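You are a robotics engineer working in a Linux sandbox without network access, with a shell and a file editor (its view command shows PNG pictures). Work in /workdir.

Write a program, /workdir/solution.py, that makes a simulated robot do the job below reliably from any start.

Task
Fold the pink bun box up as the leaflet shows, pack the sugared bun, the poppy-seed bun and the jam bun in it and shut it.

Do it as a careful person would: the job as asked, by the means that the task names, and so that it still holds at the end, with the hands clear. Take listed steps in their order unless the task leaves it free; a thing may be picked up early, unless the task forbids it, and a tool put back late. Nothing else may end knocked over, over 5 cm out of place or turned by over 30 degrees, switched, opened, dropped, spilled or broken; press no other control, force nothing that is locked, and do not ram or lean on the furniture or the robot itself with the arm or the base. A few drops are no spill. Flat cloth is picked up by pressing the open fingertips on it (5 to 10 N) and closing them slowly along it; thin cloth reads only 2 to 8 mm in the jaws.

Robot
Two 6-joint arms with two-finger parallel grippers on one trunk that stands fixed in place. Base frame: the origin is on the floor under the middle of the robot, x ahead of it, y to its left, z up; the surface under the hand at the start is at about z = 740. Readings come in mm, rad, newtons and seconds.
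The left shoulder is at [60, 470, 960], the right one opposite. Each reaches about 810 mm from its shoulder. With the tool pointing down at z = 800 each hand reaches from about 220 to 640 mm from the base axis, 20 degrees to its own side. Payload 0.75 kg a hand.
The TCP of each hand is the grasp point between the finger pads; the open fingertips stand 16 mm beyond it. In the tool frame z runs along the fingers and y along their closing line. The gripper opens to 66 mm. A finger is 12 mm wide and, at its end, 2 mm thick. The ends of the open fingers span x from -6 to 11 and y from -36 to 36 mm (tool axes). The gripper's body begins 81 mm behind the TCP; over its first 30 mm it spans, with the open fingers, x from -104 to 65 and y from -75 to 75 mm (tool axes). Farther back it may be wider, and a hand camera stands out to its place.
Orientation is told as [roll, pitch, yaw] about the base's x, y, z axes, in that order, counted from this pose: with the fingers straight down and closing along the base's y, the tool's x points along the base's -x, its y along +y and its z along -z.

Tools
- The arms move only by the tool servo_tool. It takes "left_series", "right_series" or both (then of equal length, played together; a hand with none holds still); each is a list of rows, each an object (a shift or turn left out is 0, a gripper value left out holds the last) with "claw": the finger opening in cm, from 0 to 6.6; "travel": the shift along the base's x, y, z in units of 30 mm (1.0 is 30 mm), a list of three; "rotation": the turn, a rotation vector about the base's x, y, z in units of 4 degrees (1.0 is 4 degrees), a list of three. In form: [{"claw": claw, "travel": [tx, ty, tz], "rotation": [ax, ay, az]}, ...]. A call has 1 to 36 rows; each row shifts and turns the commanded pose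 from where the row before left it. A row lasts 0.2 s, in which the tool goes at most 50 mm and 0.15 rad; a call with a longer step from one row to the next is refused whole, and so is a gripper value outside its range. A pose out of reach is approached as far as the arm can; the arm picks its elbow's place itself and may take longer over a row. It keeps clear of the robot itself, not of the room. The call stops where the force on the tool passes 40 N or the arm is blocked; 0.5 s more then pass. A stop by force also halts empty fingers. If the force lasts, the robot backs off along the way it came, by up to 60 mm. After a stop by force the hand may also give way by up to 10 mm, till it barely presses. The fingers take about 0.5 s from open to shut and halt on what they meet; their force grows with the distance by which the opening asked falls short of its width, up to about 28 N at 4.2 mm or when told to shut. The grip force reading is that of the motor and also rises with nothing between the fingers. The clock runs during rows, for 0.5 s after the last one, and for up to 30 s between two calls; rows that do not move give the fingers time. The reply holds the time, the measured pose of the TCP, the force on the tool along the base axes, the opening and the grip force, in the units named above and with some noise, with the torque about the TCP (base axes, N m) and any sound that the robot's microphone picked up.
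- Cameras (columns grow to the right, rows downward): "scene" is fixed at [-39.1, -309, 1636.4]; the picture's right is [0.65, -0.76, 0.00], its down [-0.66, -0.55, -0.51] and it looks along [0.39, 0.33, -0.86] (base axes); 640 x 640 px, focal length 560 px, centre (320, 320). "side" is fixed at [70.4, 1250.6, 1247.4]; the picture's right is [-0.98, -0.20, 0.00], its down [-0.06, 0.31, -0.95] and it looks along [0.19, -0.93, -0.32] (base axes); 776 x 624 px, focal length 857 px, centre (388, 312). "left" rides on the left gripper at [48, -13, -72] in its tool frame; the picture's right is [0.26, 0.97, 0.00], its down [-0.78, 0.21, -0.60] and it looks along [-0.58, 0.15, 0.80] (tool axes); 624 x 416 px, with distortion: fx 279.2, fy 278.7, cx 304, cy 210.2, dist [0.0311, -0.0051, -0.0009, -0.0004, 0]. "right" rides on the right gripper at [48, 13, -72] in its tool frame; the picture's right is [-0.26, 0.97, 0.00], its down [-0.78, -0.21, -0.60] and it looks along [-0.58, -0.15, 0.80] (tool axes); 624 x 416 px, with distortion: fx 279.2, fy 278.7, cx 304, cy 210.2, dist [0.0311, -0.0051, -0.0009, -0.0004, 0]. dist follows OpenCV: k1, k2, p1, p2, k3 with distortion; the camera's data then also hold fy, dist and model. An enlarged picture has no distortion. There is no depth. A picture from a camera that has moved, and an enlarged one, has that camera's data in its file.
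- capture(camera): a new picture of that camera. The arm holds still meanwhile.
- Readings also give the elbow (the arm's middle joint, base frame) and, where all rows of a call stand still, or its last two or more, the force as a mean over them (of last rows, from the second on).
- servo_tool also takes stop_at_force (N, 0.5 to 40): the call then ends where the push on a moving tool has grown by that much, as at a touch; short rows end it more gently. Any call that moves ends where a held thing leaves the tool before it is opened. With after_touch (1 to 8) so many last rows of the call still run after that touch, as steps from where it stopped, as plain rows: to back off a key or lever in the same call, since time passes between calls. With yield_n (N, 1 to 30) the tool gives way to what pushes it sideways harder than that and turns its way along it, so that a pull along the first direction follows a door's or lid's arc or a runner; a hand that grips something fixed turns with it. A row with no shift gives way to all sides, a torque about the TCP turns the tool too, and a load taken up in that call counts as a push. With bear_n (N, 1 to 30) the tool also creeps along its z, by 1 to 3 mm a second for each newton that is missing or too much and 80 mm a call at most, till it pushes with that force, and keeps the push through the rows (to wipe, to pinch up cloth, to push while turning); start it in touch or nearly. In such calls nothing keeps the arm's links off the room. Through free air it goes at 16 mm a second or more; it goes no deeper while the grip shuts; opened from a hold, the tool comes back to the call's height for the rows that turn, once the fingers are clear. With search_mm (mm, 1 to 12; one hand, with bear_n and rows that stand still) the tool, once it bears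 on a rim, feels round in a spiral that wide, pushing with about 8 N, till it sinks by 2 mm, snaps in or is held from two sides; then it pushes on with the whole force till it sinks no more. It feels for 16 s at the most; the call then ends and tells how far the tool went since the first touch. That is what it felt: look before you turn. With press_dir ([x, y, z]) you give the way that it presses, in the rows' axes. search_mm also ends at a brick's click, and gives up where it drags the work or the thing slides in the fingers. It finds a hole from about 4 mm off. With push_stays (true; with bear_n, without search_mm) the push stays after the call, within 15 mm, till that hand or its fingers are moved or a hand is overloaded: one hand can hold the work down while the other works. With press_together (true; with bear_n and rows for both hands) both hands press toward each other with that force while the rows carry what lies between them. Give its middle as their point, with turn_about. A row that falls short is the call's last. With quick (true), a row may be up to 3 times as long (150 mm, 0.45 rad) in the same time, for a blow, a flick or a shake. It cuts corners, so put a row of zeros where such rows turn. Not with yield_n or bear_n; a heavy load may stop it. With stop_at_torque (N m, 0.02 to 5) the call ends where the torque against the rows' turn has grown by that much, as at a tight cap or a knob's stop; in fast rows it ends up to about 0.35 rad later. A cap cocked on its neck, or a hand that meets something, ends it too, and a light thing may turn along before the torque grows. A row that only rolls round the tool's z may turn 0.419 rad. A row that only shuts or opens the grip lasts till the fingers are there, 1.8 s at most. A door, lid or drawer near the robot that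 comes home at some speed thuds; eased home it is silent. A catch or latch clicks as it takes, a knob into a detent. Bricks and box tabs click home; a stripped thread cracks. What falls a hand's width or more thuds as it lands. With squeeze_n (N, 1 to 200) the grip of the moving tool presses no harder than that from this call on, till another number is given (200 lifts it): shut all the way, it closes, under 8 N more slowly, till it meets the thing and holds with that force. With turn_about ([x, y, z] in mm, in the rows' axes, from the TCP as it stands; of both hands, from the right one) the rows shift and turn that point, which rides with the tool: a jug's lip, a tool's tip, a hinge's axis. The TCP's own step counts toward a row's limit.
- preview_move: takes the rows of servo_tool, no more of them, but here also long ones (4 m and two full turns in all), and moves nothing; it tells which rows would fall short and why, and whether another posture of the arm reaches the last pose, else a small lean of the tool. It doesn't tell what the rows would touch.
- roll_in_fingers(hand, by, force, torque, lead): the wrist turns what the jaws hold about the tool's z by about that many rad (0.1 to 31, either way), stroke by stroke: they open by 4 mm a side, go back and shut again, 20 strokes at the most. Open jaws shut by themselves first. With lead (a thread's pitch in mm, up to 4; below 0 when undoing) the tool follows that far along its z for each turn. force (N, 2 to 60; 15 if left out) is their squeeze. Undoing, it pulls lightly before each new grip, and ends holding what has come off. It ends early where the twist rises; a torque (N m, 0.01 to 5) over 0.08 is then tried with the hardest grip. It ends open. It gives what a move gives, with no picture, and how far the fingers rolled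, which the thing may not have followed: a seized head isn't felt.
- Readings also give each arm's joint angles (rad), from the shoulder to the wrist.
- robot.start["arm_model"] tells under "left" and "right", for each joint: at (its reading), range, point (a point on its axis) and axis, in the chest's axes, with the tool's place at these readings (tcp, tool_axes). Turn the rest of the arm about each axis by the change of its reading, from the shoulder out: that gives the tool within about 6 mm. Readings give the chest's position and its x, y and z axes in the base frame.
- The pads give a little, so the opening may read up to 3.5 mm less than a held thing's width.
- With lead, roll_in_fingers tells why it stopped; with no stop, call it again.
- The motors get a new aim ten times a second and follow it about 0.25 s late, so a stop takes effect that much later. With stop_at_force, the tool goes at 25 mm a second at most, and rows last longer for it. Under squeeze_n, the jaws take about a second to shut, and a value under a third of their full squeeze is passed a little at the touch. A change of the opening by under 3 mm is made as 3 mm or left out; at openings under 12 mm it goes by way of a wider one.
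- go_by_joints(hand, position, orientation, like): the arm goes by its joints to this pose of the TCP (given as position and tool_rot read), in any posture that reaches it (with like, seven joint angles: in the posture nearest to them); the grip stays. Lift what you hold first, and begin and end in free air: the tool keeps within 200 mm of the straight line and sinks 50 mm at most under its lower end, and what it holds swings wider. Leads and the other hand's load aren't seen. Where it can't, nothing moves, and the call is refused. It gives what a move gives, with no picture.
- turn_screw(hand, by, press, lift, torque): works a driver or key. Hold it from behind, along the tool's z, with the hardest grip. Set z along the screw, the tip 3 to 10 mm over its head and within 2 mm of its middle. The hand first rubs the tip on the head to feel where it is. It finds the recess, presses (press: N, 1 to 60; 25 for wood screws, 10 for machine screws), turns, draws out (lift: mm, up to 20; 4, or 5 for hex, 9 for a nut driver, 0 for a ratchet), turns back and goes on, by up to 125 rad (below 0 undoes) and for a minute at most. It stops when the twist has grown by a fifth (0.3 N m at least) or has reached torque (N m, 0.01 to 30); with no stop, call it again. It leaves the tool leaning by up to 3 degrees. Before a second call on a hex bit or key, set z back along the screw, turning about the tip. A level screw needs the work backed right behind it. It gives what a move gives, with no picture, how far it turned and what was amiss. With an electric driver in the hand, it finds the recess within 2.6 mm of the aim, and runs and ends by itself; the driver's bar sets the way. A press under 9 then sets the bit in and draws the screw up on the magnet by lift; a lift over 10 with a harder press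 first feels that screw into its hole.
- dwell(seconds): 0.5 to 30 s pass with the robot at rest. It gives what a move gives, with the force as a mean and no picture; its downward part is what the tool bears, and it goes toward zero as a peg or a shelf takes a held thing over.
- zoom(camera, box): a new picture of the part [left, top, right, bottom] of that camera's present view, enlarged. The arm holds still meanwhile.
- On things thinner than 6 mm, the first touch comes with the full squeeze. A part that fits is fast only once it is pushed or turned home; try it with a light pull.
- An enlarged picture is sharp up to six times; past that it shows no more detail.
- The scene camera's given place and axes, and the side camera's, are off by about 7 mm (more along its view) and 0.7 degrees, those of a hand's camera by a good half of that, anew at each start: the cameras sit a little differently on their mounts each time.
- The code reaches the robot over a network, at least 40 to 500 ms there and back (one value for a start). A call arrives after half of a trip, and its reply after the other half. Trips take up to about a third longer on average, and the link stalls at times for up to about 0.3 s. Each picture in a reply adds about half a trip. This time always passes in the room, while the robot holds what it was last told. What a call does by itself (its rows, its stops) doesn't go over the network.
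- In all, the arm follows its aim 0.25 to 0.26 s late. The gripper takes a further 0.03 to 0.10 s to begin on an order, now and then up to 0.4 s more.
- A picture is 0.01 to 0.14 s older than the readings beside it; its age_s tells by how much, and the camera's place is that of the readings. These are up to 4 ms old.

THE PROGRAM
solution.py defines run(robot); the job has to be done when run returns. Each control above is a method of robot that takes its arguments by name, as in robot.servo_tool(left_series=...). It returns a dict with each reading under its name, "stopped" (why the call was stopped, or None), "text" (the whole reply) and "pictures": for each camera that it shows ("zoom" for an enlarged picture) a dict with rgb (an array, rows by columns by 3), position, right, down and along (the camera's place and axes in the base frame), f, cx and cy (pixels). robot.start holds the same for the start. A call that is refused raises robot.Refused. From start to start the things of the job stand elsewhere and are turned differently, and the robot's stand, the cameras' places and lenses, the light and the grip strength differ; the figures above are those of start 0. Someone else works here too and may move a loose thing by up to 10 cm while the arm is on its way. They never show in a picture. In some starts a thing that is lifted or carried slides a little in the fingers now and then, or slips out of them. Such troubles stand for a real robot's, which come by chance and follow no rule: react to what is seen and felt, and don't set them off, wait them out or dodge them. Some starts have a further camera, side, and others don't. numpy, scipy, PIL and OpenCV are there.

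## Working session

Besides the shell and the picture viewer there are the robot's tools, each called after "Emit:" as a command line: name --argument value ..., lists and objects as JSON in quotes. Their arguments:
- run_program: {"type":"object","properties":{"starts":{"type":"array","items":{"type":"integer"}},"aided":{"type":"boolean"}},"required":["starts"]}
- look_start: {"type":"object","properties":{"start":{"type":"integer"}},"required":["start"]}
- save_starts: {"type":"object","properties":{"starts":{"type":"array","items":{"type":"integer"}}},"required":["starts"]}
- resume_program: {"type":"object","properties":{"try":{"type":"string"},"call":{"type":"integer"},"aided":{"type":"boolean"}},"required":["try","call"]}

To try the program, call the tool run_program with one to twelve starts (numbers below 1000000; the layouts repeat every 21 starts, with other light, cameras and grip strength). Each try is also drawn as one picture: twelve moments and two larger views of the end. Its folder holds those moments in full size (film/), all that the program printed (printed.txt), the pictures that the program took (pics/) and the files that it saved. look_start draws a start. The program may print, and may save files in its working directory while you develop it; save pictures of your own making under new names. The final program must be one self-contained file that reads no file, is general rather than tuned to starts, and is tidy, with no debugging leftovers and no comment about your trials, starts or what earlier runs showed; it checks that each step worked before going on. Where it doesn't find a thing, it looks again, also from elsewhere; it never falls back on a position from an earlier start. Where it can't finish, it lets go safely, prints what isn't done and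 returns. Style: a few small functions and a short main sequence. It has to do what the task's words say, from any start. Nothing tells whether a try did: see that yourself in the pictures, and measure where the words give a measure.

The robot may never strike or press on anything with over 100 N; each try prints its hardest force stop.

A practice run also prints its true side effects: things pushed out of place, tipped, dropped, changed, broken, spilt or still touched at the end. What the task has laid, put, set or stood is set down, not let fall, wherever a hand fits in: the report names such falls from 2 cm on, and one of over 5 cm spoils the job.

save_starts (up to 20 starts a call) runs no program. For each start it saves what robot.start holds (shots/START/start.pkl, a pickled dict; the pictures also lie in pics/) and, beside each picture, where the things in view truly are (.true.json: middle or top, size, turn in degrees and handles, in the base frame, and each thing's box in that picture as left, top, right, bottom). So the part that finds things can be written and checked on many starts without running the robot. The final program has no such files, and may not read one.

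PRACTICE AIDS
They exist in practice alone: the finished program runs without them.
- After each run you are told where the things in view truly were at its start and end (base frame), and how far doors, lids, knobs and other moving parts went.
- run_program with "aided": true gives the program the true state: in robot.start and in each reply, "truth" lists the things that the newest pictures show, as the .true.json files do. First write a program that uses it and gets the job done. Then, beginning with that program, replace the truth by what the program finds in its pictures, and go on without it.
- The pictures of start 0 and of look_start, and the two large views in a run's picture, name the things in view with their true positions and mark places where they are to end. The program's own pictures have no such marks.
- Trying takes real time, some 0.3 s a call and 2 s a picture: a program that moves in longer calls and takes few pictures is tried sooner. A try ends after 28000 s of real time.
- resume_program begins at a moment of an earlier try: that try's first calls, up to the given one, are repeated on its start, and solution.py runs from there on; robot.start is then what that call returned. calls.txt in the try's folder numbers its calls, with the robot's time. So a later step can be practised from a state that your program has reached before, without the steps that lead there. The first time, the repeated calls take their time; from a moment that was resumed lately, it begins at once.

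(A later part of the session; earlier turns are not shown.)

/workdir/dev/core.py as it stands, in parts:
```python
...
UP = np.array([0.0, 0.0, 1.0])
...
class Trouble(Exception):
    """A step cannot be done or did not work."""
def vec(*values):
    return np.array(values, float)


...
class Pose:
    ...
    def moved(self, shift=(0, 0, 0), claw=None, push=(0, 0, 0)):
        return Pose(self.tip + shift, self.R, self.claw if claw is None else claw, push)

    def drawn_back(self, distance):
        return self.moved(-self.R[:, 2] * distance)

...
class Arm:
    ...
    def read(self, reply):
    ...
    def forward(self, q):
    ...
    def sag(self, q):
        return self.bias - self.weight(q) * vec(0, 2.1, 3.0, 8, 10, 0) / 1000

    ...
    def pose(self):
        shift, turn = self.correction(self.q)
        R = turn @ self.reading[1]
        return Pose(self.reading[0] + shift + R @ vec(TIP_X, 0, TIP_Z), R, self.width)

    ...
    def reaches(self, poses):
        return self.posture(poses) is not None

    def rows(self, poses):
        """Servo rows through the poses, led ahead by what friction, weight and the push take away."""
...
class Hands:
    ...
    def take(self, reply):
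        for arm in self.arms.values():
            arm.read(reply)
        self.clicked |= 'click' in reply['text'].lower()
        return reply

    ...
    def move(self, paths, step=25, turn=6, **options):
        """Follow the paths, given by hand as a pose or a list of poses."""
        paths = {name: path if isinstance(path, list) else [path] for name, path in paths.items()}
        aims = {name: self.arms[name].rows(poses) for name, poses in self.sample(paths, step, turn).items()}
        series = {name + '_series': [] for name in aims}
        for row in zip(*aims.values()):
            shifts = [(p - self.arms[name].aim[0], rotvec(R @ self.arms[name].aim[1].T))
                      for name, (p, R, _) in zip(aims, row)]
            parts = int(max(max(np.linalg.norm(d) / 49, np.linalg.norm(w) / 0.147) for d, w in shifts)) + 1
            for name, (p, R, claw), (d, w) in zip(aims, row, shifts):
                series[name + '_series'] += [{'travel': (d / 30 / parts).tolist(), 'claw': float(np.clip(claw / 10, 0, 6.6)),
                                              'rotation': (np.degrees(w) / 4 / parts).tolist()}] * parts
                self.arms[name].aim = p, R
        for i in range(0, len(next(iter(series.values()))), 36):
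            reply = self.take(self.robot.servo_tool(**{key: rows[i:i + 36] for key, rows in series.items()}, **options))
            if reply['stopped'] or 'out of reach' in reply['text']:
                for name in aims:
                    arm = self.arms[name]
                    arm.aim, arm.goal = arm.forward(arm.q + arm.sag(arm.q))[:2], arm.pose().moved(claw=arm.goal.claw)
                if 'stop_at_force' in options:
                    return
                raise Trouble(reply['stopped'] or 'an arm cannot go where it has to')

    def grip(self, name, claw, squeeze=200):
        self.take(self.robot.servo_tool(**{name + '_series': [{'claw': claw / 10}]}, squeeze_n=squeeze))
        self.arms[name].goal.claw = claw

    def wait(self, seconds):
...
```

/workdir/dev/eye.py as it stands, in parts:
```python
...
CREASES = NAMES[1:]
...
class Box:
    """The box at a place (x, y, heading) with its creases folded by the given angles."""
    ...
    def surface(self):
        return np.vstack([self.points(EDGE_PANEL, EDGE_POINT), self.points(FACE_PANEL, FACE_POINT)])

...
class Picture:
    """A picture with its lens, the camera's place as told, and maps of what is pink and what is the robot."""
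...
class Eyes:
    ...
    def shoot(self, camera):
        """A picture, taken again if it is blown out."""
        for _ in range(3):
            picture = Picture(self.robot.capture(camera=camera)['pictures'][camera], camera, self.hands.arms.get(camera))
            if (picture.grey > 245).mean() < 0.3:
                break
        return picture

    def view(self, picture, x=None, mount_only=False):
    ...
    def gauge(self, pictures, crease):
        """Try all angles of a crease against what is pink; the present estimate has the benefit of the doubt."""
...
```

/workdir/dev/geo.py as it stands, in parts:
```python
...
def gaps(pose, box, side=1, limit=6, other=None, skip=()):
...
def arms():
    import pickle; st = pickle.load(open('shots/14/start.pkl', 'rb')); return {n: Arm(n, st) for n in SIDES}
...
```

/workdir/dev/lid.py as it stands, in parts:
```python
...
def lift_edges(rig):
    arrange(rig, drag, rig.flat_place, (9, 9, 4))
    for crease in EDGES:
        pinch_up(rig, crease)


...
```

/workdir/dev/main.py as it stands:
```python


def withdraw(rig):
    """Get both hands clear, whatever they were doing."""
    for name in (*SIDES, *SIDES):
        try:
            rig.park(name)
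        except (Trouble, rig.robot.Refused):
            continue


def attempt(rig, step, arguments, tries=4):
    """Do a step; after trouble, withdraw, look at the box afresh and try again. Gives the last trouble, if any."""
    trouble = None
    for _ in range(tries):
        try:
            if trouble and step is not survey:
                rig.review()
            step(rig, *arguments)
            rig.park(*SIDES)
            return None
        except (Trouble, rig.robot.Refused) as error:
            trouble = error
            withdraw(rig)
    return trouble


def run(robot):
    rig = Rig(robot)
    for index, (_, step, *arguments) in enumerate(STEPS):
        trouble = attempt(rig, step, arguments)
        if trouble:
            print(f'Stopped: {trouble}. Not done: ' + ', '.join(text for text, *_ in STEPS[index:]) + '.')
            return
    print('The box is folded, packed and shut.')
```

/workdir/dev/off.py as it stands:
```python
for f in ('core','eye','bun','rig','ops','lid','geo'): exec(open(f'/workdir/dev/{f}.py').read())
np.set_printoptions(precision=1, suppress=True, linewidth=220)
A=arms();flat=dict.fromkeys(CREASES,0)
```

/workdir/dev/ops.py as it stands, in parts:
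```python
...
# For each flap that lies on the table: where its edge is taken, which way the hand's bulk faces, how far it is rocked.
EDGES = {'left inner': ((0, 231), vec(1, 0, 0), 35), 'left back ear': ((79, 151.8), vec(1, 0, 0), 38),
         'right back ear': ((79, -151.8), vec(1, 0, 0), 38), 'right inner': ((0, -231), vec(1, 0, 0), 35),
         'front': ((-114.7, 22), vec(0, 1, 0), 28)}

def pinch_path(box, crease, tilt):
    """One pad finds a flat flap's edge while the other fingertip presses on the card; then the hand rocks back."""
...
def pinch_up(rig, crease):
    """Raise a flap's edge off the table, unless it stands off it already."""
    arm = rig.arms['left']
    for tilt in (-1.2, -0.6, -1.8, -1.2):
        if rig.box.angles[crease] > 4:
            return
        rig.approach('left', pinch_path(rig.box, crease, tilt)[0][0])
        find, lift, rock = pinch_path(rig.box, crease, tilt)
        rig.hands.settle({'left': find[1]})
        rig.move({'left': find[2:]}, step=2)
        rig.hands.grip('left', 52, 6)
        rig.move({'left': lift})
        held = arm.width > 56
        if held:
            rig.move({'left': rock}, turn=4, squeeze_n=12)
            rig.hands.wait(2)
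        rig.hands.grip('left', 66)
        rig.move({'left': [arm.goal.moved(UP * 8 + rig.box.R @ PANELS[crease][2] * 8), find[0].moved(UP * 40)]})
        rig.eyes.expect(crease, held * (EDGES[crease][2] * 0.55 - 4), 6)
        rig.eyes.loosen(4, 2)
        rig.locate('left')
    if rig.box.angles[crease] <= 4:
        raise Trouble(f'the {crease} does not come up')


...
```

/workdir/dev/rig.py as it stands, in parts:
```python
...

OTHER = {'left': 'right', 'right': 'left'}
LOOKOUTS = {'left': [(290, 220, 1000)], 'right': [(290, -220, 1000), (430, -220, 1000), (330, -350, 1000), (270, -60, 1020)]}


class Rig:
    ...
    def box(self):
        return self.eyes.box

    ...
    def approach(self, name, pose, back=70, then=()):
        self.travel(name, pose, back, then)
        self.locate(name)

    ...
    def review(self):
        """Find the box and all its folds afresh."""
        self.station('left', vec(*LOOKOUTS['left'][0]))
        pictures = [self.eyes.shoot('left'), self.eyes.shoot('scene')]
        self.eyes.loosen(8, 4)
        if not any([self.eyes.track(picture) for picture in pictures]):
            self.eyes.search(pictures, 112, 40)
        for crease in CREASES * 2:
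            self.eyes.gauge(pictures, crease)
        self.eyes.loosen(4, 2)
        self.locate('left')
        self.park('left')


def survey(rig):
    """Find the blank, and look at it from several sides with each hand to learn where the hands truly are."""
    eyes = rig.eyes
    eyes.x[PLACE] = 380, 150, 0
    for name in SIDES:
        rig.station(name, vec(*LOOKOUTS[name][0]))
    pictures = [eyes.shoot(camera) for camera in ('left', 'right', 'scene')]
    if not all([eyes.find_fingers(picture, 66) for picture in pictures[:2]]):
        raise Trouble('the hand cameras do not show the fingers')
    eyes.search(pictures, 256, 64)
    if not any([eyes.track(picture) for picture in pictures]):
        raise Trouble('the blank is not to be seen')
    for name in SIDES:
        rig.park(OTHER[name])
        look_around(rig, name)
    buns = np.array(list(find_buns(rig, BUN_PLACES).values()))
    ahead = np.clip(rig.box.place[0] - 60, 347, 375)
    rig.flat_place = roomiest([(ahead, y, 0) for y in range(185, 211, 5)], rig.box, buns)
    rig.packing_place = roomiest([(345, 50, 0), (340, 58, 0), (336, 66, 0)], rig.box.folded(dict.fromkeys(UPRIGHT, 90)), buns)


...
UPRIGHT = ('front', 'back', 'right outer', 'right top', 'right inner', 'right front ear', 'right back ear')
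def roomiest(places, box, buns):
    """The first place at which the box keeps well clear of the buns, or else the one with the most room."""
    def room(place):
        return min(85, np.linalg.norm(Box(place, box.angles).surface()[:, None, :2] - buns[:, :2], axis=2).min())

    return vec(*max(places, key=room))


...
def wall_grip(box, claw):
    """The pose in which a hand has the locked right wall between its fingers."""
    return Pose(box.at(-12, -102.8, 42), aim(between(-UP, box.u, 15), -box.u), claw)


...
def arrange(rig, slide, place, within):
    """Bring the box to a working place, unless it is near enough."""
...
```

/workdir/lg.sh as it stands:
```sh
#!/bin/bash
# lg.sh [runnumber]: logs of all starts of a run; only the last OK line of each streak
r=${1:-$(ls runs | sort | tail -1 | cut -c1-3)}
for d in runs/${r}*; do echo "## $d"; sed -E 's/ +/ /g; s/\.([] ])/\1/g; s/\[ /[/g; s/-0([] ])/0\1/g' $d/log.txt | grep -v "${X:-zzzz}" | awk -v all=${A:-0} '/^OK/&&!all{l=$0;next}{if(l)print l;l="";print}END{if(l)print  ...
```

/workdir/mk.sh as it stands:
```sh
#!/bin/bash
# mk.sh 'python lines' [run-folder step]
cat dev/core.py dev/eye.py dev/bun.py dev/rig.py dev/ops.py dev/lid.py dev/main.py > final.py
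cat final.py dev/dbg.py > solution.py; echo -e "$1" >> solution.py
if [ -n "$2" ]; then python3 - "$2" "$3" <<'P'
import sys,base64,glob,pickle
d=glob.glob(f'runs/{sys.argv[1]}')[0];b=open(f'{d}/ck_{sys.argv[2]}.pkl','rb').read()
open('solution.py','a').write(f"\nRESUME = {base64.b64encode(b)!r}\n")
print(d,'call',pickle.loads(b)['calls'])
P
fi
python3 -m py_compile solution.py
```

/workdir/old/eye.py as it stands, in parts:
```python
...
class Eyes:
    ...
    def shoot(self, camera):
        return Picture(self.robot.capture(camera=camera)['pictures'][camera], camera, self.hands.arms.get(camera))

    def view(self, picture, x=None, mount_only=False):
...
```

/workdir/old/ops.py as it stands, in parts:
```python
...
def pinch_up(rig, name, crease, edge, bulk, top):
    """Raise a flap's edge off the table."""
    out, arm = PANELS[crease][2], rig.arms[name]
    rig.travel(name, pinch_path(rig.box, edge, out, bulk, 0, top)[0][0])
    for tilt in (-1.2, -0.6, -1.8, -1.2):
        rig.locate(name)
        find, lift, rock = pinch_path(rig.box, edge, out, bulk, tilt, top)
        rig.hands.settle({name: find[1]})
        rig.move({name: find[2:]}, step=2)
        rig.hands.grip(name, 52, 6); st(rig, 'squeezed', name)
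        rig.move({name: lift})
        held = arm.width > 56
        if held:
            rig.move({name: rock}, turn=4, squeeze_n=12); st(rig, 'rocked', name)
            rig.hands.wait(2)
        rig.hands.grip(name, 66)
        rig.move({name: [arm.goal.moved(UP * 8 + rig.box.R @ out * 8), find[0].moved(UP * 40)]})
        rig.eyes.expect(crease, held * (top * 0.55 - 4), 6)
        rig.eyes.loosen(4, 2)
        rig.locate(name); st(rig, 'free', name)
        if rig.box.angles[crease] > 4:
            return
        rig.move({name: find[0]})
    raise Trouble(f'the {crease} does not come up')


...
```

View /workdir/start0/pics/000_scene.png

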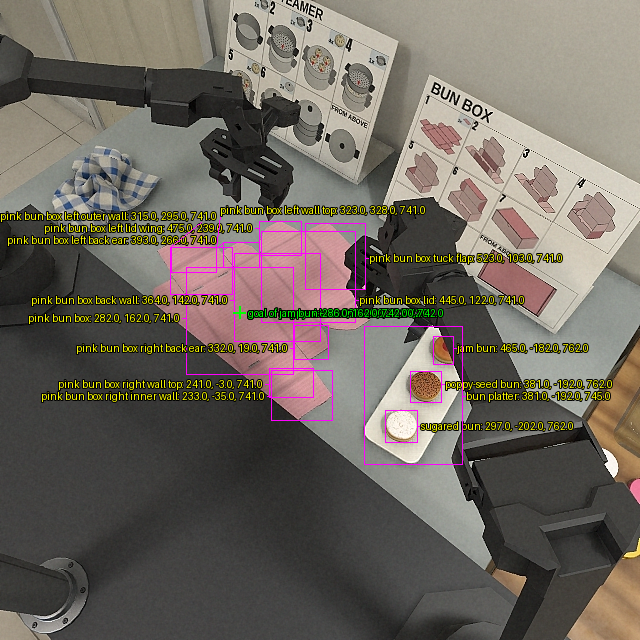

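```bash
cd /workdir; cat dev/geo.py; A=1 ./lg.sh 085
```

```text
"""Offline clearance tool."""
from scipy.spatial import ConvexHull
def hand_parts(w, side):
    P = {}
    for s, n in ((1, 'f+'), (-1, 'f-')):
        pts = []
        for d, x0, x1, y0, y1 in ((0, -4.9, 4.9, 0, 2.3), (50, -23, 15, 4.9, 24), (66, -34, 24, 6.5, 26.5)):
            pts += [(x, s * (w / 2 + y), -d) for x in (x0, x1) for y in (y0, y1)]
        P[n] = pts
        P['c' + n[1]] = [(x, s * (w / 2 + y), -d) for x in (-32, 22) for y in (7, 27) for d in (66, 87)]
    B = lambda x, y, d: [(a, b, -c) for a in x for b in y for c in d]
    P['rail'] = B((-32, 22), (-78, 78), (86, 115)); P['cam'] = B((33, 57), (-13 * side - 13, -13 * side + 13), (82, 107))
    P['motor'] = B((-50, 8), (-24, 24), (100, 150)); P['brk'] = B((-80, -45), (-15, 15), (120, 150))
    P['d405'] = [(x, y, -d) for x, d in ((-116, 108), (-80, 128), (-96, 156), (-135, 138)) for y in (-26, 26)]
    P['wrist'] = B((-48, 20), (-32, 32), (150, 240))
    return {k: np.array(v, float) for k, v in P.items()}
def surface(pts, n=5):
    h = ConvexHull(pts); out = []
    for t in pts[h.simplices]:
        out += [(t[0] * i + t[1] * j + t[2] * (n - i - j)) / n for i in range(n + 1) for j in range(n + 1 - i)]
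    return np.array(out)
_g = np.mgrid[-290:290:3, -290:290:3].reshape(2, -1).T
_fine = outline_samples(1.5)
CLOUD_PANEL = np.concatenate([np.full(MASKS[i][_g[:, 1] + 300, _g[:, 0] + 300].sum(), i) for i in range(len(PANELS))] + [_fine[0]])
CLOUD = np.vstack([np.c_[_g, _g[:, 0] * 0][MASKS[i][_g[:, 1] + 300, _g[:, 0] + 300]] for i in range(len(PANELS))] + [_fine[1]]).astype(float)
def short(k): return ''.join(w[0] for w in k.split()) if ' ' in k else k
def gaps(pose, box, side=1, limit=6, other=None, skip=()):
    out = {}; C = (box.points(CLOUD_PANEL, CLOUD) - pose.tip) @ pose.R
    if other is not None: O = (np.vstack([surface(p) for p in hand_parts(other.claw, -side).values()]) @ other.R.T + other.tip - pose.tip) @ pose.R
    for n, pts in hand_parts(pose.claw, side).items():
        eq = ConvexHull(pts).equations; d = (C @ eq[:, :3].T + eq[:, 3]).max(1) - 0.9
        for i in np.unique(CLOUD_PANEL[d < limit]): out[f'{n}/{short(NAMES[i])}'] = d[CLOUD_PANEL == i].min()
        W = pts @ pose.R.T + pose.tip
        if W[:, 2].min() - TABLE < limit: out[n + '/table'] = W[:, 2].min() - TABLE
        S = surface(pts) @ pose.R.T + pose.tip; g = np.maximum(S[:, 0] - 152, S[:, 2] - 882).min()
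        if g < limit + 10: out[n + '/STAND'] = g
        if other is not None:
            g = (O @ eq[:, :3].T + eq[:, 3]).max(1).min()
            if g < limit + 20: out[n + '/HAND'] = g
    return {k: round(float(v)) for k, v in out.items() if not any(k.startswith(s) for s in skip)}
def draw(items, out='pics/a.png', views=((200, 25), (270, 5)), size=330, k=0.75):
    cols = []
    for box, poses in items:
        col = []
        for az, el in views:
            f = -vec(cosd(az) * cosd(el), sind(az) * cosd(el), sind(el)); r = unit(np.cross(f, UP)); dn = np.cross(f, r)
            c = box.at(0, 0, 70) * .5 + poses[0][0].tip * .5 + UP * 20; polys = []
            for i, (_, _, _, o) in enumerate(PANELS.values()): polys.append((box.points(np.full(len(o), i), np.c_[o, o[:, 0] * 0]), (230, 150, 170)))
            for pose, side in poses:
                for pts in hand_parts(pose.claw, side).values():
                    W = pts @ pose.R.T + pose.tip
                    polys += [(W[t], (110, 110, 120)) for t in ConvexHull(pts).simplices]
            im = np.full((size, size, 3), 255, np.uint8); Z = np.full((size, size), 1e9); yy, xx = np.mgrid[:size, :size]
            for P, colr in polys:
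                q = np.c_[(P - c) @ r * k + size / 2, (P - c) @ dn * k + size / 2]; z = (P - c) @ f
                m = cv2.fillPoly(np.zeros((size, size), np.uint8), [np.round(q).astype(np.int32)], 1) > 0
                co = np.linalg.lstsq(np.c_[q, np.ones(len(q))], z, rcond=None)[0]; zz = np.clip(co[0] * xx + co[1] * yy + co[2], z.min(), z.max()); m &= zz < Z
                nrm = np.linalg.svd(P - P.mean(0))[2][2]; Z[m] = zz[m]; im[m] = np.array(colr) * (.55 + .45 * abs(nrm @ unit(vec(.3, .5, .8))))
            col.append(im)
        cols.append(np.vstack(col))
    cv2.imwrite(out, np.hstack(cols)[..., ::-1])
class Fake:
    start = {}
def arms():
    import pickle; st = pickle.load(open('shots/14/start.pkl', 'rb')); return {n: Arm(n, st) for n in SIDES}
def reach(arm, poses):
    q = vec(0, 0, 1.5, 0, 1.5, 0); out = []
    for p in poses:
        try: q = arm.joints_for(p, q); out.append(np.degrees(q).round().astype(int)[2:].tolist())
        except Trouble as e: out.append('far' if 'reach' in str(e) else 'joint')
    return out
## runs/085_start16
 search<survey [256 162 10] err[-17 5 -6] 
 9 look<survey right False 0 / 116 err[-6 4 -6] 
 9 look<survey scene False 187 / 393 err[-6 4 -6] 
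 27 look<look<look_around<survey right False 5 / 233 err[-5 1 -1] 
 31 look<look<look_around<survey right False 6 / 282 err[-5 1 -1] 
 35 look<look<look_around<survey right False 2 / 189 err[-5 1 -1] 
 39 look<look<look_around<survey right False 1 / 210 err[-5 1 -1] 
 43 look<look<look_around<survey right False 8 / 205 err[-5 1 -1] 
 TROUBLE 43 look_around<survey the right hand does not see the blank | [273 157 741] 16 t0 
 TROUBLE 56 survey the hand cameras do not show the fingers | [273 157 741] 16 t0 
 TROUBLE 71 survey the hand cameras do not show the fingers | [273 157 741] 16 t0 
 TROUBLE 86 survey the hand cameras do not show the fingers | [273 157 741] 16 t0 
FAILED 0 find the blank and the buns
## runs/085_start19
 search<survey [436 198 12] err[4 4 0] 
OK 0 survey c=33 t=42 [432 194 741] 12 t0 | err[-4 0 0] [368 185 0] [345 50 0]
 42 look<locate<approach<drag right False 89 / 162 err[-4 0 0] 
 72 look<locate<approach<drag right False 72 / 184 err[-5 0 0] 
 TROUBLE 143 travel<approach<pinch_up the left hand cannot reach its work | [378 188 741] 3 t0 lbe=17 li?=15 rbe=6
 TROUBLE 162 joints_for<rows<move a pose is beyond the left arm's joints | [378 188 741] 3 t0 lbe?=17 li?=15 rbe=6
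 TROUBLE 174 travel<approach<pinch_up the left hand cannot reach its work | [378 188 741] 3 t0 lbe=17 li=15 rbe?=6
 TROUBLE 183 travel<approach<pinch_up the left hand cannot reach its work | [378 188 741] 3 t0 lbe=17 li=15 rbe?=6
FAILED 1 lift the edges of the flaps
## runs/085_start2
 search<survey [324 70 26] err[12 -1 -1] 
OK 0 survey c=36 t=47 [312 71 741] 27 t0 | err[0 1 0] [347 185 0] [345 50 0]
 104 look<locate<pinch_up<lift_edges left False 27 / 76 err[-1 23 -1] 
 TROUBLE 143 pinch_up<lift_edges the left inner does not come up | [344 116 741] 4 t0 
 207 look<locate<approach<pinch_up left False 60 / 103 err[1 5 0] 
 STOP 320.6 stopped in row 6 (left hand): the force on the tool passed its limit at 40 N (the readings are from after the stop); the commanded
 TROUBLE 210 move<pinch_up<lift_edges stopped in row 6 (left hand): the force on the tool passed its limit at 40 N (the readings are from after the stop); the commanded pose is now the mea |
 232 look<locate<approach<drag right False 50 / 85 err[0 6 1] lt+27 li+44
 TEXT 437.7 left hand out of reach, approached as far as the arm can: row 1 (row 1: the arm can't take that pose from this posture; short by 0.0 mm and 0.052 rad)
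 TEXT 476.2 left hand out of reach, approached as far as the arm can: row 1 (row 1: the arm can't take that pose from this posture; short by 0.0 mm and 0.087 rad)
OK 1 lift_edges c=321 t=517 [357 172 741] 0 t0 front=11 lbe=21 rbe?=5 ri?=16 | err[1 5 1] lt+24 li+45
## runs/085_start8
 search<survey [232 286 18] err[-32 -15 -1] 
 7 look<survey right False 18 / 18 err[0 -3 -3] 
OK 0 survey c=32 t=45 [264 301 741] 19 t0 | err[-1 0 1] [347 185 0] [336 66 0]
 TEXT 218.5 left hand out of reach, approached as far as the arm can: row 1 (row 1: the arm can't take that pose from this posture; short by 0.0 mm and 0.052 rad)
 TEXT 253.9 left hand out of reach, approached as far as the arm can: row 1 (row 1: the arm can't take that pose from this posture; short by 0.0 mm and 0.07 rad)
 STOP 314.1 stopped in row 1 (left hand): the force on the tool passed its limit at 40 N (the readings are from after the stop); the commanded
OK 1 lift_edges c=190 t=352 [350 200 741] 1 t0 front=10 lbe=18 li=16 rbe?=20 ri?=16 | err[2 -2 0] 
```

```bash
cd /workdir; python3 - <<'E'
import re
def sub(f, a, b, n=1):
    s = open(f).read(); assert s.count(a) >= 1, (f, a); open(f, 'w').write(s.replace(a, b) if n == 0 else s.replace(a, b, n))
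sub('dev/core.py', '''            reply = self.take(self.robot.servo_tool(**{key: rows[i:i + 36] for key, rows in series.items()}, **options))
            if reply['stopped'] or 'out of reach' in reply['text']:
                for name in aims:
                    arm = self.arms[name]
                    arm.aim, arm.goal = arm.forward(arm.q + arm.sag(arm.q))[:2], arm.pose().moved(claw=arm.goal.claw)
                if 'stop_at_force' in options:
                    return
                raise Trouble(reply['stopped'] or 'an arm cannot go where it has to')

    def grip(self, name, claw, squeeze=200):
        self.take(self.robot.servo_tool(**{name + '_series': [{'claw': claw / 10}]}, squeeze_n=squeeze))
        self.arms[name].goal.claw = claw
''', '''            stopped = self.play({name: rows[i:i + 36] for name, rows in series.items()}, **options)
            if stopped and 'stop_at_force' in options:
                return
            if stopped:
                raise Trouble(stopped)

    def play(self, series, **options):
        """Send rows to the arms. Gives the reason if they were not played out."""
        reply = self.take(self.robot.servo_tool(**{name + '_series': rows for name, rows in series.items()}, **options))
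        stopped = reply['stopped'] or ('an arm cannot go where it has to' if 'out of reach' in reply['text'] else None)
        for arm in (self.arms[name] for name in series if stopped):
            arm.aim, arm.goal = arm.forward(arm.q + arm.sag(arm.q))[:2], arm.pose().moved(claw=arm.goal.claw)
        return stopped

    def grip(self, name, claw, squeeze=200):
        self.arms[name].goal.claw = claw
        self.play({name: [{'claw': claw / 10}]}, squeeze_n=squeeze)
''')
sub('dev/core.py', "series = {name + '_series': [] for name in aims}", "series = {name: [] for name in aims}")
sub('dev/core.py', '''                series[name + '_series'] += [{'travel': (d / 30 / parts).tolist(), 'claw': float(np.clip(claw / 10, 0, 6.6)),
                                              'rotation': (np.degrees(w) / 4 / parts).tolist()}] * parts''',
'''                series[name] += [{'travel': (d / 30 / parts).tolist(), 'rotation': (np.degrees(w) / 4 / parts).tolist(),
                                  'claw': float(np.clip(claw / 10, 0, 6.6))}] * parts''')
sub('dev/eye.py', '''        """A picture, taken again if it is blown out."""
        for _ in range(3):
            picture = Picture(self.robot.capture(camera=camera)['pictures'][camera], camera, self.hands.arms.get(camera))
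            if (picture.grey > 245).mean() < 0.3:
                break
        return picture
''', '''        return Picture(self.robot.capture(camera=camera)['pictures'][camera], camera, self.hands.arms.get(camera))
''')
sub('dev/rig.py', '''        for crease in CREASES * 2:
            self.eyes.gauge(pictures, crease)
''', '''        for crease in CREASES * 2:
            if crease not in LEFT_WALL or self.box.angles['right outer'] > 60:
                self.eyes.gauge(pictures, crease)
''')
sub('dev/rig.py', "OTHER = {'left': 'right', 'right': 'left'}\n", "OTHER = {'left': 'right', 'right': 'left'}\nLEFT_WALL = 'left outer', 'left top', 'left inner'\n")
sub('dev/rig.py', '''    ahead = np.clip(rig.box.place[0] - 60, 347, 375)
    rig.flat_place = roomiest([(ahead, y, 0) for y in range(185, 211, 5)], rig.box, buns)''',
'''    ahead = np.clip(rig.box.surface()[:, 0].min() + 60, 347, 360)
    rig.flat_place = roomiest([(ahead, y, 0) for y in np.linspace(172 + (ahead - 347) * 0.7, 210, 8)], rig.box, buns)''')
sub('dev/ops.py', '''EDGES = {'left inner': ((0, 231), vec(1, 0, 0), 35), 'left back ear': ((79, 151.8), vec(1, 0, 0), 38),
         'right back ear': ((79, -151.8), vec(1, 0, 0), 38), 'right inner': ((0, -231), vec(1, 0, 0), 35),
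         'front': ((-114.7, 22), vec(0, 1, 0), 28)}''', '''EDGES = {'left back ear': ((79, 151.8), vec(1, 0, 0), 38), 'right back ear': ((79, -151.8), vec(1, 0, 0), 38),
         'right inner': ((-28, -232.8), vec(1, 0, 0), 35), 'front': ((-114.7, 22), vec(0, 1, 0), 28),
         'left inner': ((-6, 231), vec(-1, 0, 0), 32)}''')
sub('dev/ops.py', '''    arm = rig.arms['left']
    for tilt in (-1.2, -0.6, -1.8, -1.2):
        if rig.box.angles[crease] > 4:
            return
        rig.approach('left', pinch_path(rig.box, crease, tilt)[0][0])''', '''    arm, top = rig.arms['left'], EDGES[crease][2]
    for tilt in (-1.2, -0.6, -1.8, -1.2):
        if rig.box.angles[crease] > 0.3 * top - 2:
            return
        rig.approach('left', pinch_path(rig.box, crease, tilt)[0][0], 25)''')
sub('dev/ops.py', '''        rig.hands.grip('left', 66)
        rig.move({'left': [arm.goal.moved(UP * 8''', '''        rig.move({'left': arm.goal.moved(push=-UP * 5)})
        rig.hands.grip('left', 66)
        rig.move({'left': [arm.goal.moved(UP * 8''')
sub('dev/ops.py', "held * (EDGES[crease][2] * 0.55 - 4)", "held * (top * 0.55 - 4)")
sub('dev/ops.py', "    if rig.box.angles[crease] <= 4:\n", "    if rig.box.angles[crease] <= 0.3 * top - 2:\n")
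sub('dev/main.py', '''    arrange(rig, drag, rig.flat_place, (9, 9, 4))
    for crease in EDGES:
        pinch_up(rig, crease)''', '''    arrange(rig, drag, rig.flat_place, (7, 7, 3))
    for crease in ('left back ear', 'right back ear', 'right inner', 'front'):
        pinch_up(rig, crease)''')
E
cat > /tmp/a.py <<'E'
exec(open('/workdir/dev/off.py').read())
ang={**flat,**dict.fromkeys(UPRIGHT,90),'back':87,'left back ear':88,'left front ear':88}
for place in ((345,50,0),(336,66,0),(357,40,5)):
    b=Box(place,ang)
    f,l,r=pinch_path(b,'left inner',-1.2)
    print(place,A['left'].reaches([f[0].drawn_back(25)]+f+l+r))
    for p in (f[0],f[2],r[-2],r[-1]): print('  ',gaps(p,b,1,other=wall_grip(b,0),skip=('f+/table','f-/table','f+/l','f-/l')))
for place in ((347,172,0),(354,165,3),(354,165,-3),(360,181,0),(367,174,-3),(347,210,0),(340,217,3)):
    b=Box(place,flat)
    print(place,[A['left'].reaches([pinch_path(b,c,-1.2)[0][0].drawn_back(25)]+sum(pinch_path(b,c,-1.2),[])) for c in list(EDGES)[:4]])
E
python3 /tmp/a.py
```

```text
(345, 50, 0) True
   {}
   {}
   {}
   {'c+/lbe': 2, 'c+/lfe': -1, 'rail/lfe': 4}
(336, 66, 0) True
   {}
   {}
   {}
   {'c+/lbe': 2, 'c+/lfe': -1, 'rail/lfe': 4}
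(357, 40, 5) True
   {}
   {}
   {}
   {'c+/lbe': 2, 'c+/lfe': -1, 'rail/lfe': 4}
(347, 172, 0) [True, True, True, True]
(354, 165, 3) [True, True, False, True]
(354, 165, -3) [True, True, True, True]
(360, 181, 0) [True, True, True, True]
(367, 174, -3) [True, True, True, True]
(347, 210, 0) [True, True, True, True]
(340, 217, 3) [True, True, True, True]Traceback (most recent call last):
  File "<stdin>", line 78, in <module>
  File "<stdin>", line 3, in sub
AssertionError: ('dev/main.py', '    arrange(rig, drag, rig.flat_place, (9, 9, 4))\n    for crease in EDGES:\n        pinch_up(rig, crease)')
```

```bash
cd /workdir; cat > /tmp/sub.py <<'E'
import glob
FILES=[f'/workdir/dev/{f}.py' for f in ('core','eye','bun','rig','ops','lid','main','dbg')]
def sub(a, b, n=1):
    hit=[f for f in FILES if a in open(f).read()]
    assert len(hit)==1, (hit, a[:80])
    s=open(hit[0]).read()
    assert n==0 or s.count(a)==n, (s.count(a), a[:80])
    open(hit[0],'w').write(s.replace(a,b))
E
cp /tmp/sub.py dev/sub.py
python3 - <<'E'
exec(open('/workdir/dev/sub.py').read())
sub('''    arrange(rig, drag, rig.flat_place, (9, 9, 4))
    for crease in EDGES:
        pinch_up(rig, crease)''', '''    arrange(rig, drag, rig.flat_place, (7, 7, 3))
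    for crease in ('left back ear', 'right back ear', 'right inner', 'front'):
        pinch_up(rig, crease)''')
sub("'left inner': ((-6, 231), vec(-1, 0, 0), 32)", "'left inner': ((-6, 231), vec(-1, 0, 0), 30)")
E
./mk.sh ''
```

```text
(no output)
```

Emit:
run_program --starts '[10,2,19,8]' --aided true

```text
start 10: the program ran to its end; ended at 1129 s after 656 calls; force stops 0; side effects: none; picture: runs/088_start10/film.png
truly, at the start (base frame, mm): pink bun box middle [320.0, 189.0, 741.0], turned -112.0 degrees; sugared bun middle [425.0, -267.0, 762.0], turned -126.0 degrees; pink bun box inside top [324.0, 188.0, 742.0], turned -112.0 degrees; poppy-seed bun middle [357.0, -216.0, 762.0], turned -57.0 degrees; jam bun middle [289.0, -165.0, 762.0], turned 14.0 degrees; bun platter middle [357.0, -216.0, 745.0], turned 54.0 degrees; pink bun box right inner wall middle [244.0, 1.0, 741.0], turned to 0.0 degrees (shut 90.0, open 0.0); pink bun box right outer wall middle [269.0, 62.0, 741.0], turned to -0.0 degrees (shut 90.0, open 0.0); pink bun box right front ear middle [196.0, 102.0, 741.0], turned to -0.0 degrees (shut 90.0, open 0.0); pink bun box right wall top middle [256.0, 31.0, 741.0], turned to 0.0 degrees (shut 90.0, open 0.0); pink bun box right back ear middle [349.0, 40.0, 741.0], turned to 0.0 degrees (shut 90.0, open 0.0); pink bun box front wall middle [242.0, 221.0, 741.0], turned to 0.0 degrees (shut 90.0, open 0.0); pink bun box right lid wing middle [432.0, 14.0, 741.0], turned to 0.0 degrees (shut 90.0, open 0.0); pink bun box back wall middle [399.0, 157.0, 741.0], turned to -0.0 degrees (shut 90.0, open 0.0); pink bun box lid middle [476.0, 126.0, 741.0], turned to -0.0 degrees (shut 90.0, open 0.0);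 pink bun box left front ear middle [291.0, 338.0, 741.0], turned to -0.0 degrees (shut 90.0, open 0.0)
truly, at the end (base frame, mm): pink bun box middle [336.0, 50.0, 741.0], turned -94.0 degrees; sugared bun middle [425.0, -267.0, 762.0], turned -126.0 degrees; pink bun box inside top [340.0, 50.0, 742.0], turned -94.0 degrees; poppy-seed bun middle [357.0, -216.0, 762.0], turned -57.0 degrees; jam bun middle [289.0, -165.0, 762.0], turned 14.0 degrees; pink bun box right lid wing middle [384.0, -74.0, 856.0], turned to 0.1 degrees (shut 90.0, open 0.0); pink bun box right wall top middle [329.0, -53.0, 803.0], turned to 91.0 degrees (shut 90.0, open 0.0); bun platter middle [357.0, -216.0, 745.0], turned 54.0 degrees; pink bun box right outer wall middle [329.0, -56.0, 772.0], turned to 89.6 degrees (shut 90.0, open 0.0); pink bun box tuck flap middle [394.0, 46.0, 936.0], turned to -0.0 degrees (shut 90.0, open 0.0); pink bun box right front ear middle [299.0, -51.0, 770.0], turned to 89.5 degrees (shut 90.0, open 0.0); pink bun box right inner wall middle [329.0, -51.0, 772.0], turned to 88.9 degrees (shut 90.0, open 0.0); pink bun box right back ear middle [359.0, -55.0, 771.0], turned to 89.5 degrees (shut 90.0, open 0.0); pink bun box left lid wing middle [400.0, 167.0, 856.0], turned to 0.2 degrees (shut 90.0, open 0.0); pink bun box lid middle [392.0, 47.0, 855.0], turned to -1.1 degrees (shut 90.0, open 0.0); pink bun box left wall top middle [343.0, 154.0, 803.0], turned to 86.5 degrees (shut 90.0, open 0.0)
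truly, parts that move: pink bun box right inner wall turns from 90 (shut) to 0 (open) degrees: 0 at the start, -0.2 to 155.8 on the way, 88.9 at the end; pink bun box right outer wall turns from 90 (shut) to 0 (open) degrees: -0 at the start, -0.1 to 90.4 on the way, 89.6 at the end; pink bun box right front ear turns from 90 (shut) to 0 (open) degrees: -0 at the start, -25.4 to 167.5 on the way, 89.5 at the end; pink bun box right wall top turns from 90 (shut) to 0 (open) degrees: 0 at the start, -0.2 to 92.1 on the way, 91 at the end; pink bun box right back ear turns from 90 (shut) to 0 (open) degrees: 0 at the start, 0 to 164.6 on the way, 89.5 at the end; pink bun box front wall turns from 90 (shut) to 0 (open) degrees: 0 at the start, 0 to 148.6 on the way, 90.6 at the end; pink bun box right lid wing turns from 90 (shut) to 0 (open) degrees: 0 at the start, 0 to 0.3 on the way, 0.1 at the end; pink bun box back wall turns from 90 (shut) to 0 (open) degrees: -0 at the start, -0.1 to 89.4 on the way, 89.4 at the end

start 2: the program ran to its end; ended at 1367 s after 772 calls; force stops 0; side effects: none; picture: runs/088_start2/film.png
truly, at the start (base frame, mm): pink bun box middle [312.0, 71.0, 741.0], turned -63.0 degrees; sugared bun middle [445.0, -251.0, 762.0], turned 23.0 degrees; pink bun box inside top [316.0, 72.0, 742.0], turned -63.0 degrees; poppy-seed bun middle [478.0, -330.0, 762.0], turned 93.0 degrees; jam bun middle [511.0, -408.0, 762.0], turned 163.0 degrees; bun platter middle [478.0, -330.0, 745.0], turned -157.0 degrees; pink bun box front wall middle [237.0, 33.0, 741.0], turned to 0.0 degrees (shut 90.0, open 0.0); pink bun box back wall middle [388.0, 109.0, 741.0], turned to -0.0 degrees (shut 90.0, open 0.0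); pink bun box right front ear middle [295.0, -80.0, 741.0], turned to -0.0 degrees (shut 90.0, open 0.0); pink bun box left front ear middle [181.0, 147.0, 741.0], turned to -0.0 degrees (shut 90.0, open 0.0); pink bun box right outer wall middle [374.0, -52.0, 741.0], turned to -0.0 degrees (shut 90.0, open 0.0); pink bun box left outer wall middle [251.0, 193.0, 741.0], turned to -0.0 degrees (shut 90.0, open 0.0); pink bun box right back ear middle [443.0, -6.0, 741.0], turned to 0.0 degrees (shut 90.0, open 0.0); pink bun box left back ear middle [329.0, 221.0, 741.0], turned to 0.0 degrees (shut 90.0, open 0.0); pink bun box right wall top middle [389.0, -82.0, 741.0], turned to 0.0 degrees (shut 90.0, open 0.0); pink bun box left wall top middle [236.0, 223.0, 741.0], turned to 0.0 degrees (shut 90.0, open 0.0)
truly, at the end (base frame, mm): pink bun box middle [360.0, 48.0, 741.0], turned -100.0 degrees; sugared bun middle [389.0, 102.0, 754.0], turned 8.0 degrees; pink bun box inside top [364.0, 47.0, 742.0], turned -100.0 degrees; poppy-seed bun middle [366.0, -11.0, 754.0], turned 93.0 degrees; jam bun middle [357.0, 49.0, 754.0], turned 164.0 degrees; checked towel middle [320.0, 471.0, 760.0], its own corners [[289.0, 541.0, 741.0], [413.0, 491.0, 741.0], [441.0, 392.0, 741.0], [216.0, 452.0, 742.0]], 23% lying open; pink bun box left wall top middle [379.0, 150.0, 803.0], turned to 85.9 degrees (shut 90.0, open 0.0); bun platter middle [478.0, -330.0, 745.0], turned -157.0 degrees; pink bun box left front ear middle [349.0, 156.0, 771.0], turned to 89.5 degrees (shut 90.0, open 0.0); pink bun box left outer wall middle [379.0, 152.0, 772.0], turned to 89.6 degrees (shut 90.0, open 0.0); kefir jar lid middle [370.0, -632.0, 747.0], turned 90.0 degrees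; pink bun box left inner wall middle [378.0, 147.0, 773.0], turned to 93.4 degrees (shut 90.0, open 0.0); pink bun box left lid wing middle [377.0, 142.0, 778.0], turned to 96.4 degrees (shut 90.0, open 0.0); pink bun box left back ear middle [408.0, 145.0, 770.0], turned to 89.5 degrees (shut 90.0, open 0.0); kefir jar lid middle [452.0, -632.0, 747.0], turned 90.0 degrees; pink bun box right wall top middle [342.0, -54.0, 803.0], turned to 90.1 degrees (shut 90.0, open 0.0)
truly, parts that move: pink bun box front wall turns from 90 (shut) to 0 (open) degrees: 0 at the start, 0 to 150.5 on the way, 89.2 at the end; pink bun box back wall turns from 90 (shut) to 0 (open) degrees: -0 at the start, -0.1 to 91.2 on the way, 91.2 at the end; pink bun box right front ear turns from 90 (shut) to 0 (open) degrees: -0 at the start, -27.7 to 169 on the way, 89.5 at the end; pink bun box left front ear turns from 90 (shut) to 0 (open) degrees: -0 at the start, -27.7 to 169.8 on the way, 89.5 at the end; pink bun box right outer wall turns from 90 (shut) to 0 (open) degrees: -0 at the start, -0.2 to 90.5 on the way, 89.6 at the end; pink bun box left outer wall turns from 90 (shut) to 0 (open) degrees: -0 at the start, -0.3 to 90.4 on the way, 89.6 at the end; pink bun box right back ear turns from 90 (shut) to 0 (open) degrees: 0 at the start, 0 to 170.2 on the way, 89.5 at the end; pink bun box left back ear turns from 90 (shut) to 0 (open) degrees: 0 at the start, 0 to 166.7 on the way, 89.5 at the end

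start 19: the program ran to its end; ended at 1160 s after 737 calls; force stops 1, the hardest at 40 N; side effects: none; picture: runs/088_start19/film.png
truly, at the start (base frame, mm): pink bun box middle [432.0, 194.0, 741.0], turned -78.0 degrees; sugared bun middle [607.0, -232.0, 762.0], turned 172.0 degrees; pink bun box inside top [436.0, 195.0, 742.0], turned -78.0 degrees; poppy-seed bun middle [619.0, -148.0, 762.0], turned -118.0 degrees; jam bun middle [631.0, -64.0, 762.0], turned -48.0 degrees; kefir jar lid middle [520.0, -638.0, 747.0], turned 90.0 degrees; pink bun box front wall middle [349.0, 176.0, 741.0], turned to 0.0 degrees (shut 90.0, open 0.0); kefir maker middle [550.0, -810.0, 767.0], turned -90.0 degrees; pink bun box right front ear middle [377.0, 52.0, 741.0], turned to -0.0 degrees (shut 90.0, open 0.0); kefir jar lid middle [520.0, -560.0, 747.0], turned 90.0 degrees; pink bun box left front ear middle [324.0, 301.0, 741.0], turned to -0.0 degrees (shut 90.0, open 0.0); kefir jar lid middle [602.0, -638.0, 747.0], turned 90.0 degrees; pink bun box right outer wall middle [461.0, 60.0, 741.0], turned to -0.0 degrees (shut 90.0, open 0.0); kefir jar lid middle [520.0, -482.0, 747.0], turned 90.0 degrees; pink bun box right wall top middle [468.0, 27.0, 741.0], turned to 0.0 degrees (shut 90.0, open 0.0); pink bun box left outer wall middle [403.0, 328.0, 741.0], turned to -0.0 degrees (shut 90.0, open 0.0)
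truly, at the end (base frame, mm): pink bun box middle [356.0, 53.0, 741.0], turned -90.0 degrees; sugared bun middle [607.0, -232.0, 762.0], turned 172.0 degrees; pink bun box inside top [360.0, 53.0, 742.0], turned -90.0 degrees; poppy-seed bun middle [619.0, -148.0, 762.0], turned -118.0 degrees; jam bun middle [631.0, -64.0, 762.0], turned -48.0 degrees; pink bun box right lid wing middle [411.0, -68.0, 856.0], turned to 0.2 degrees (shut 90.0, open 0.0); pink bun box right wall top middle [356.0, -51.0, 803.0], turned to 90.3 degrees (shut 90.0, open 0.0); pink bun box right front ear middle [326.0, -50.0, 770.0], turned to 89.5 degrees (shut 90.0, open 0.0); pink bun box right outer wall middle [356.0, -53.0, 772.0], turned to 89.6 degrees (shut 90.0, open 0.0); pink bun box right inner wall middle [356.0, -48.0, 773.0], turned to 89.7 degrees (shut 90.0, open 0.0); pink bun box tuck flap middle [413.0, 53.0, 936.0], turned to -0.0 degrees (shut 90.0, open 0.0); pink bun box right back ear middle [386.0, -51.0, 771.0], turned to 89.5 degrees (shut 90.0, open 0.0); pink bun box left lid wing middle [412.0, 174.0, 856.0], turned to 0.2 degrees (shut 90.0, open 0.0); pink bun box lid middle [411.0, 53.0, 855.0], turned to -0.4 degrees (shut 90.0, open 0.0); pink bun box left wall top middle [357.0, 157.0, 803.0], turned to 86.8 degrees (shut 90.0, open 0.0); pink bun box left front ear middle [327.0, 157.0, 770.0], turned to 89.5 degrees (shut 90.0, open 0.0)
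truly, parts that move: pink bun box front wall turns from 90 (shut) to 0 (open) degrees: 0 at the start, 0 to 150.4 on the way, 90.6 at the end; pink bun box right front ear turns from 90 (shut) to 0 (open) degrees: -0 at the start, -27.7 to 168.6 on the way, 89.5 at the end; pink bun box left front ear turns from 90 (shut) to 0 (open) degrees: -0 at the start, -27.7 to 170.9 on the way, 89.5 at the end; pink bun box right outer wall turns from 90 (shut) to 0 (open) degrees: -0 at the start, -0.2 to 90.2 on the way, 89.6 at the end; pink bun box right wall top turns from 90 (shut) to 0 (open) degrees: 0 at the start, -0.7 to 91.7 on the way, 90.3 at the end; pink bun box left outer wall turns from 90 (shut) to 0 (open) degrees: -0 at the start, -1.3 to 90.4 on the way, 89.6 at the end; pink bun box left wall top turns from 90 (shut) to 0 (open) degrees: 0 at the start, 0 to 87.9 on the way, 86.8 at the end; pink bun box left inner wall turns from 90 (shut) to 0 (open) degrees: 0 at the start, 0 to 155.6 on the way, 92.5 at the end

start 8: the program ran to its end; ended at 1219 s after 689 calls; force stops 1, the hardest at 40 N; side effects: none; picture: runs/088_start8/film.png
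truly, at the start (base frame, mm): pink bun box middle [264.0, 301.0, 741.0], turned -71.0 degrees; sugared bun middle [503.0, -137.0, 762.0], turned -79.0 degrees; pink bun box inside top [268.0, 302.0, 742.0], turned -71.0 degrees; poppy-seed bun middle [419.0, -153.0, 762.0], turned -9.0 degrees; jam bun middle [336.0, -170.0, 762.0], turned 61.0 degrees; bun platter middle [419.0, -153.0, 745.0], turned 101.0 degrees; pink bun box right inner wall middle [332.0, 109.0, 741.0], turned to 0.0 degrees (shut 90.0, open 0.0); pink bun box right wall top middle [321.0, 140.0, 741.0], turned to 0.0 degrees (shut 90.0, open 0.0); pink bun box right back ear middle [385.0, 208.0, 741.0], turned to 0.0 degrees (shut 90.0, open 0.0); pink bun box right outer wall middle [310.0, 171.0, 741.0], turned to -0.0 degrees (shut 90.0, open 0.0); pink bun box back wall middle [344.0, 329.0, 741.0], turned to -0.0 degrees (shut 90.0, open 0.0); pink bun box right front ear middle [228.0, 154.0, 741.0], turned to -0.0 degrees (shut 90.0, open 0.0); pink bun box right lid wing middle [464.0, 243.0, 741.0], turned to 0.0 degrees (shut 90.0, open 0.0); pink bun box lid middle [423.0, 356.0, 741.0], turned to -0.0 degrees (shut 90.0, open 0.0); pink bun box front wall middle [185.0, 273.0, 741.0], turned to 0.0 degrees (shut 90.0, open 0.0); pink bun box tuck flap middle [499.0, 383.0, 741.0], turned to -0.0 degrees (shut 90.0, open 0.0)
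truly, at the end (base frame, mm): pink bun box middle [332.0, 68.0, 741.0], turned -90.0 degrees; sugared bun middle [503.0, -137.0, 762.0], turned -79.0 degrees; pink bun box inside top [336.0, 68.0, 742.0], turned -90.0 degrees; poppy-seed bun middle [419.0, -153.0, 762.0], turned -9.0 degrees; jam bun middle [336.0, -170.0, 762.0], turned 61.0 degrees; pink bun box right lid wing middle [388.0, -53.0, 856.0], turned to 0.3 degrees (shut 90.0, open 0.0); pink bun box right wall top middle [331.0, -36.0, 803.0], turned to 91.1 degrees (shut 90.0, open 0.0); pink bun box left lid wing middle [388.0, 189.0, 856.0], turned to 0.2 degrees (shut 90.0, open 0.0); pink bun box right outer wall middle [331.0, -38.0, 772.0], turned to 89.6 degrees (shut 90.0, open 0.0); bun platter middle [419.0, -153.0, 745.0], turned 101.0 degrees; pink bun box right front ear middle [302.0, -36.0, 770.0], turned to 89.5 degrees (shut 90.0, open 0.0); pink bun box right inner wall middle [331.0, -33.0, 772.0], turned to 89.1 degrees (shut 90.0, open 0.0); pink bun box right back ear middle [362.0, -36.0, 771.0], turned to 89.5 degrees (shut 90.0, open 0.0); pink bun box tuck flap middle [391.0, 68.0, 936.0], turned to -0.0 degrees (shut 90.0, open 0.0); pink bun box left wall top middle [332.0, 172.0, 803.0], turned to 86.6 degrees (shut 90.0, open 0.0); pink bun box lid middle [388.0, 68.0, 855.0], turned to -1.3 degrees (shut 90.0, open 0.0)
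truly, parts that move: pink bun box right inner wall turns from 90 (shut) to 0 (open) degrees: 0 at the start, -0.6 to 155.9 on the way, 89.1 at the end; pink bun box right wall top turns from 90 (shut) to 0 (open) degrees: 0 at the start, -0.4 to 92.1 on the way, 91.1 at the end; pink bun box right back ear turns from 90 (shut) to 0 (open) degrees: 0 at the start, 0 to 167.7 on the way, 89.5 at the end; pink bun box right outer wall turns from 90 (shut) to 0 (open) degrees: -0 at the start, -0.2 to 90.3 on the way, 89.6 at the end; pink bun box back wall turns from 90 (shut) to 0 (open) degrees: -0 at the start, -0.2 to 89.3 on the way, 89.3 at the end; pink bun box right front ear turns from 90 (shut) to 0 (open) degrees: -0 at the start, -25.4 to 169.9 on the way, 89.5 at the end; pink bun box right lid wing turns from 90 (shut) to 0 (open) degrees: 0 at the start, 0 to 0.5 on the way, 0.3 at the end; pink bun box lid turns from 90 (shut) to 0 (open) degrees: -0 at the start, -3.6 to 0.2 on the way, -1.3 at the end
```

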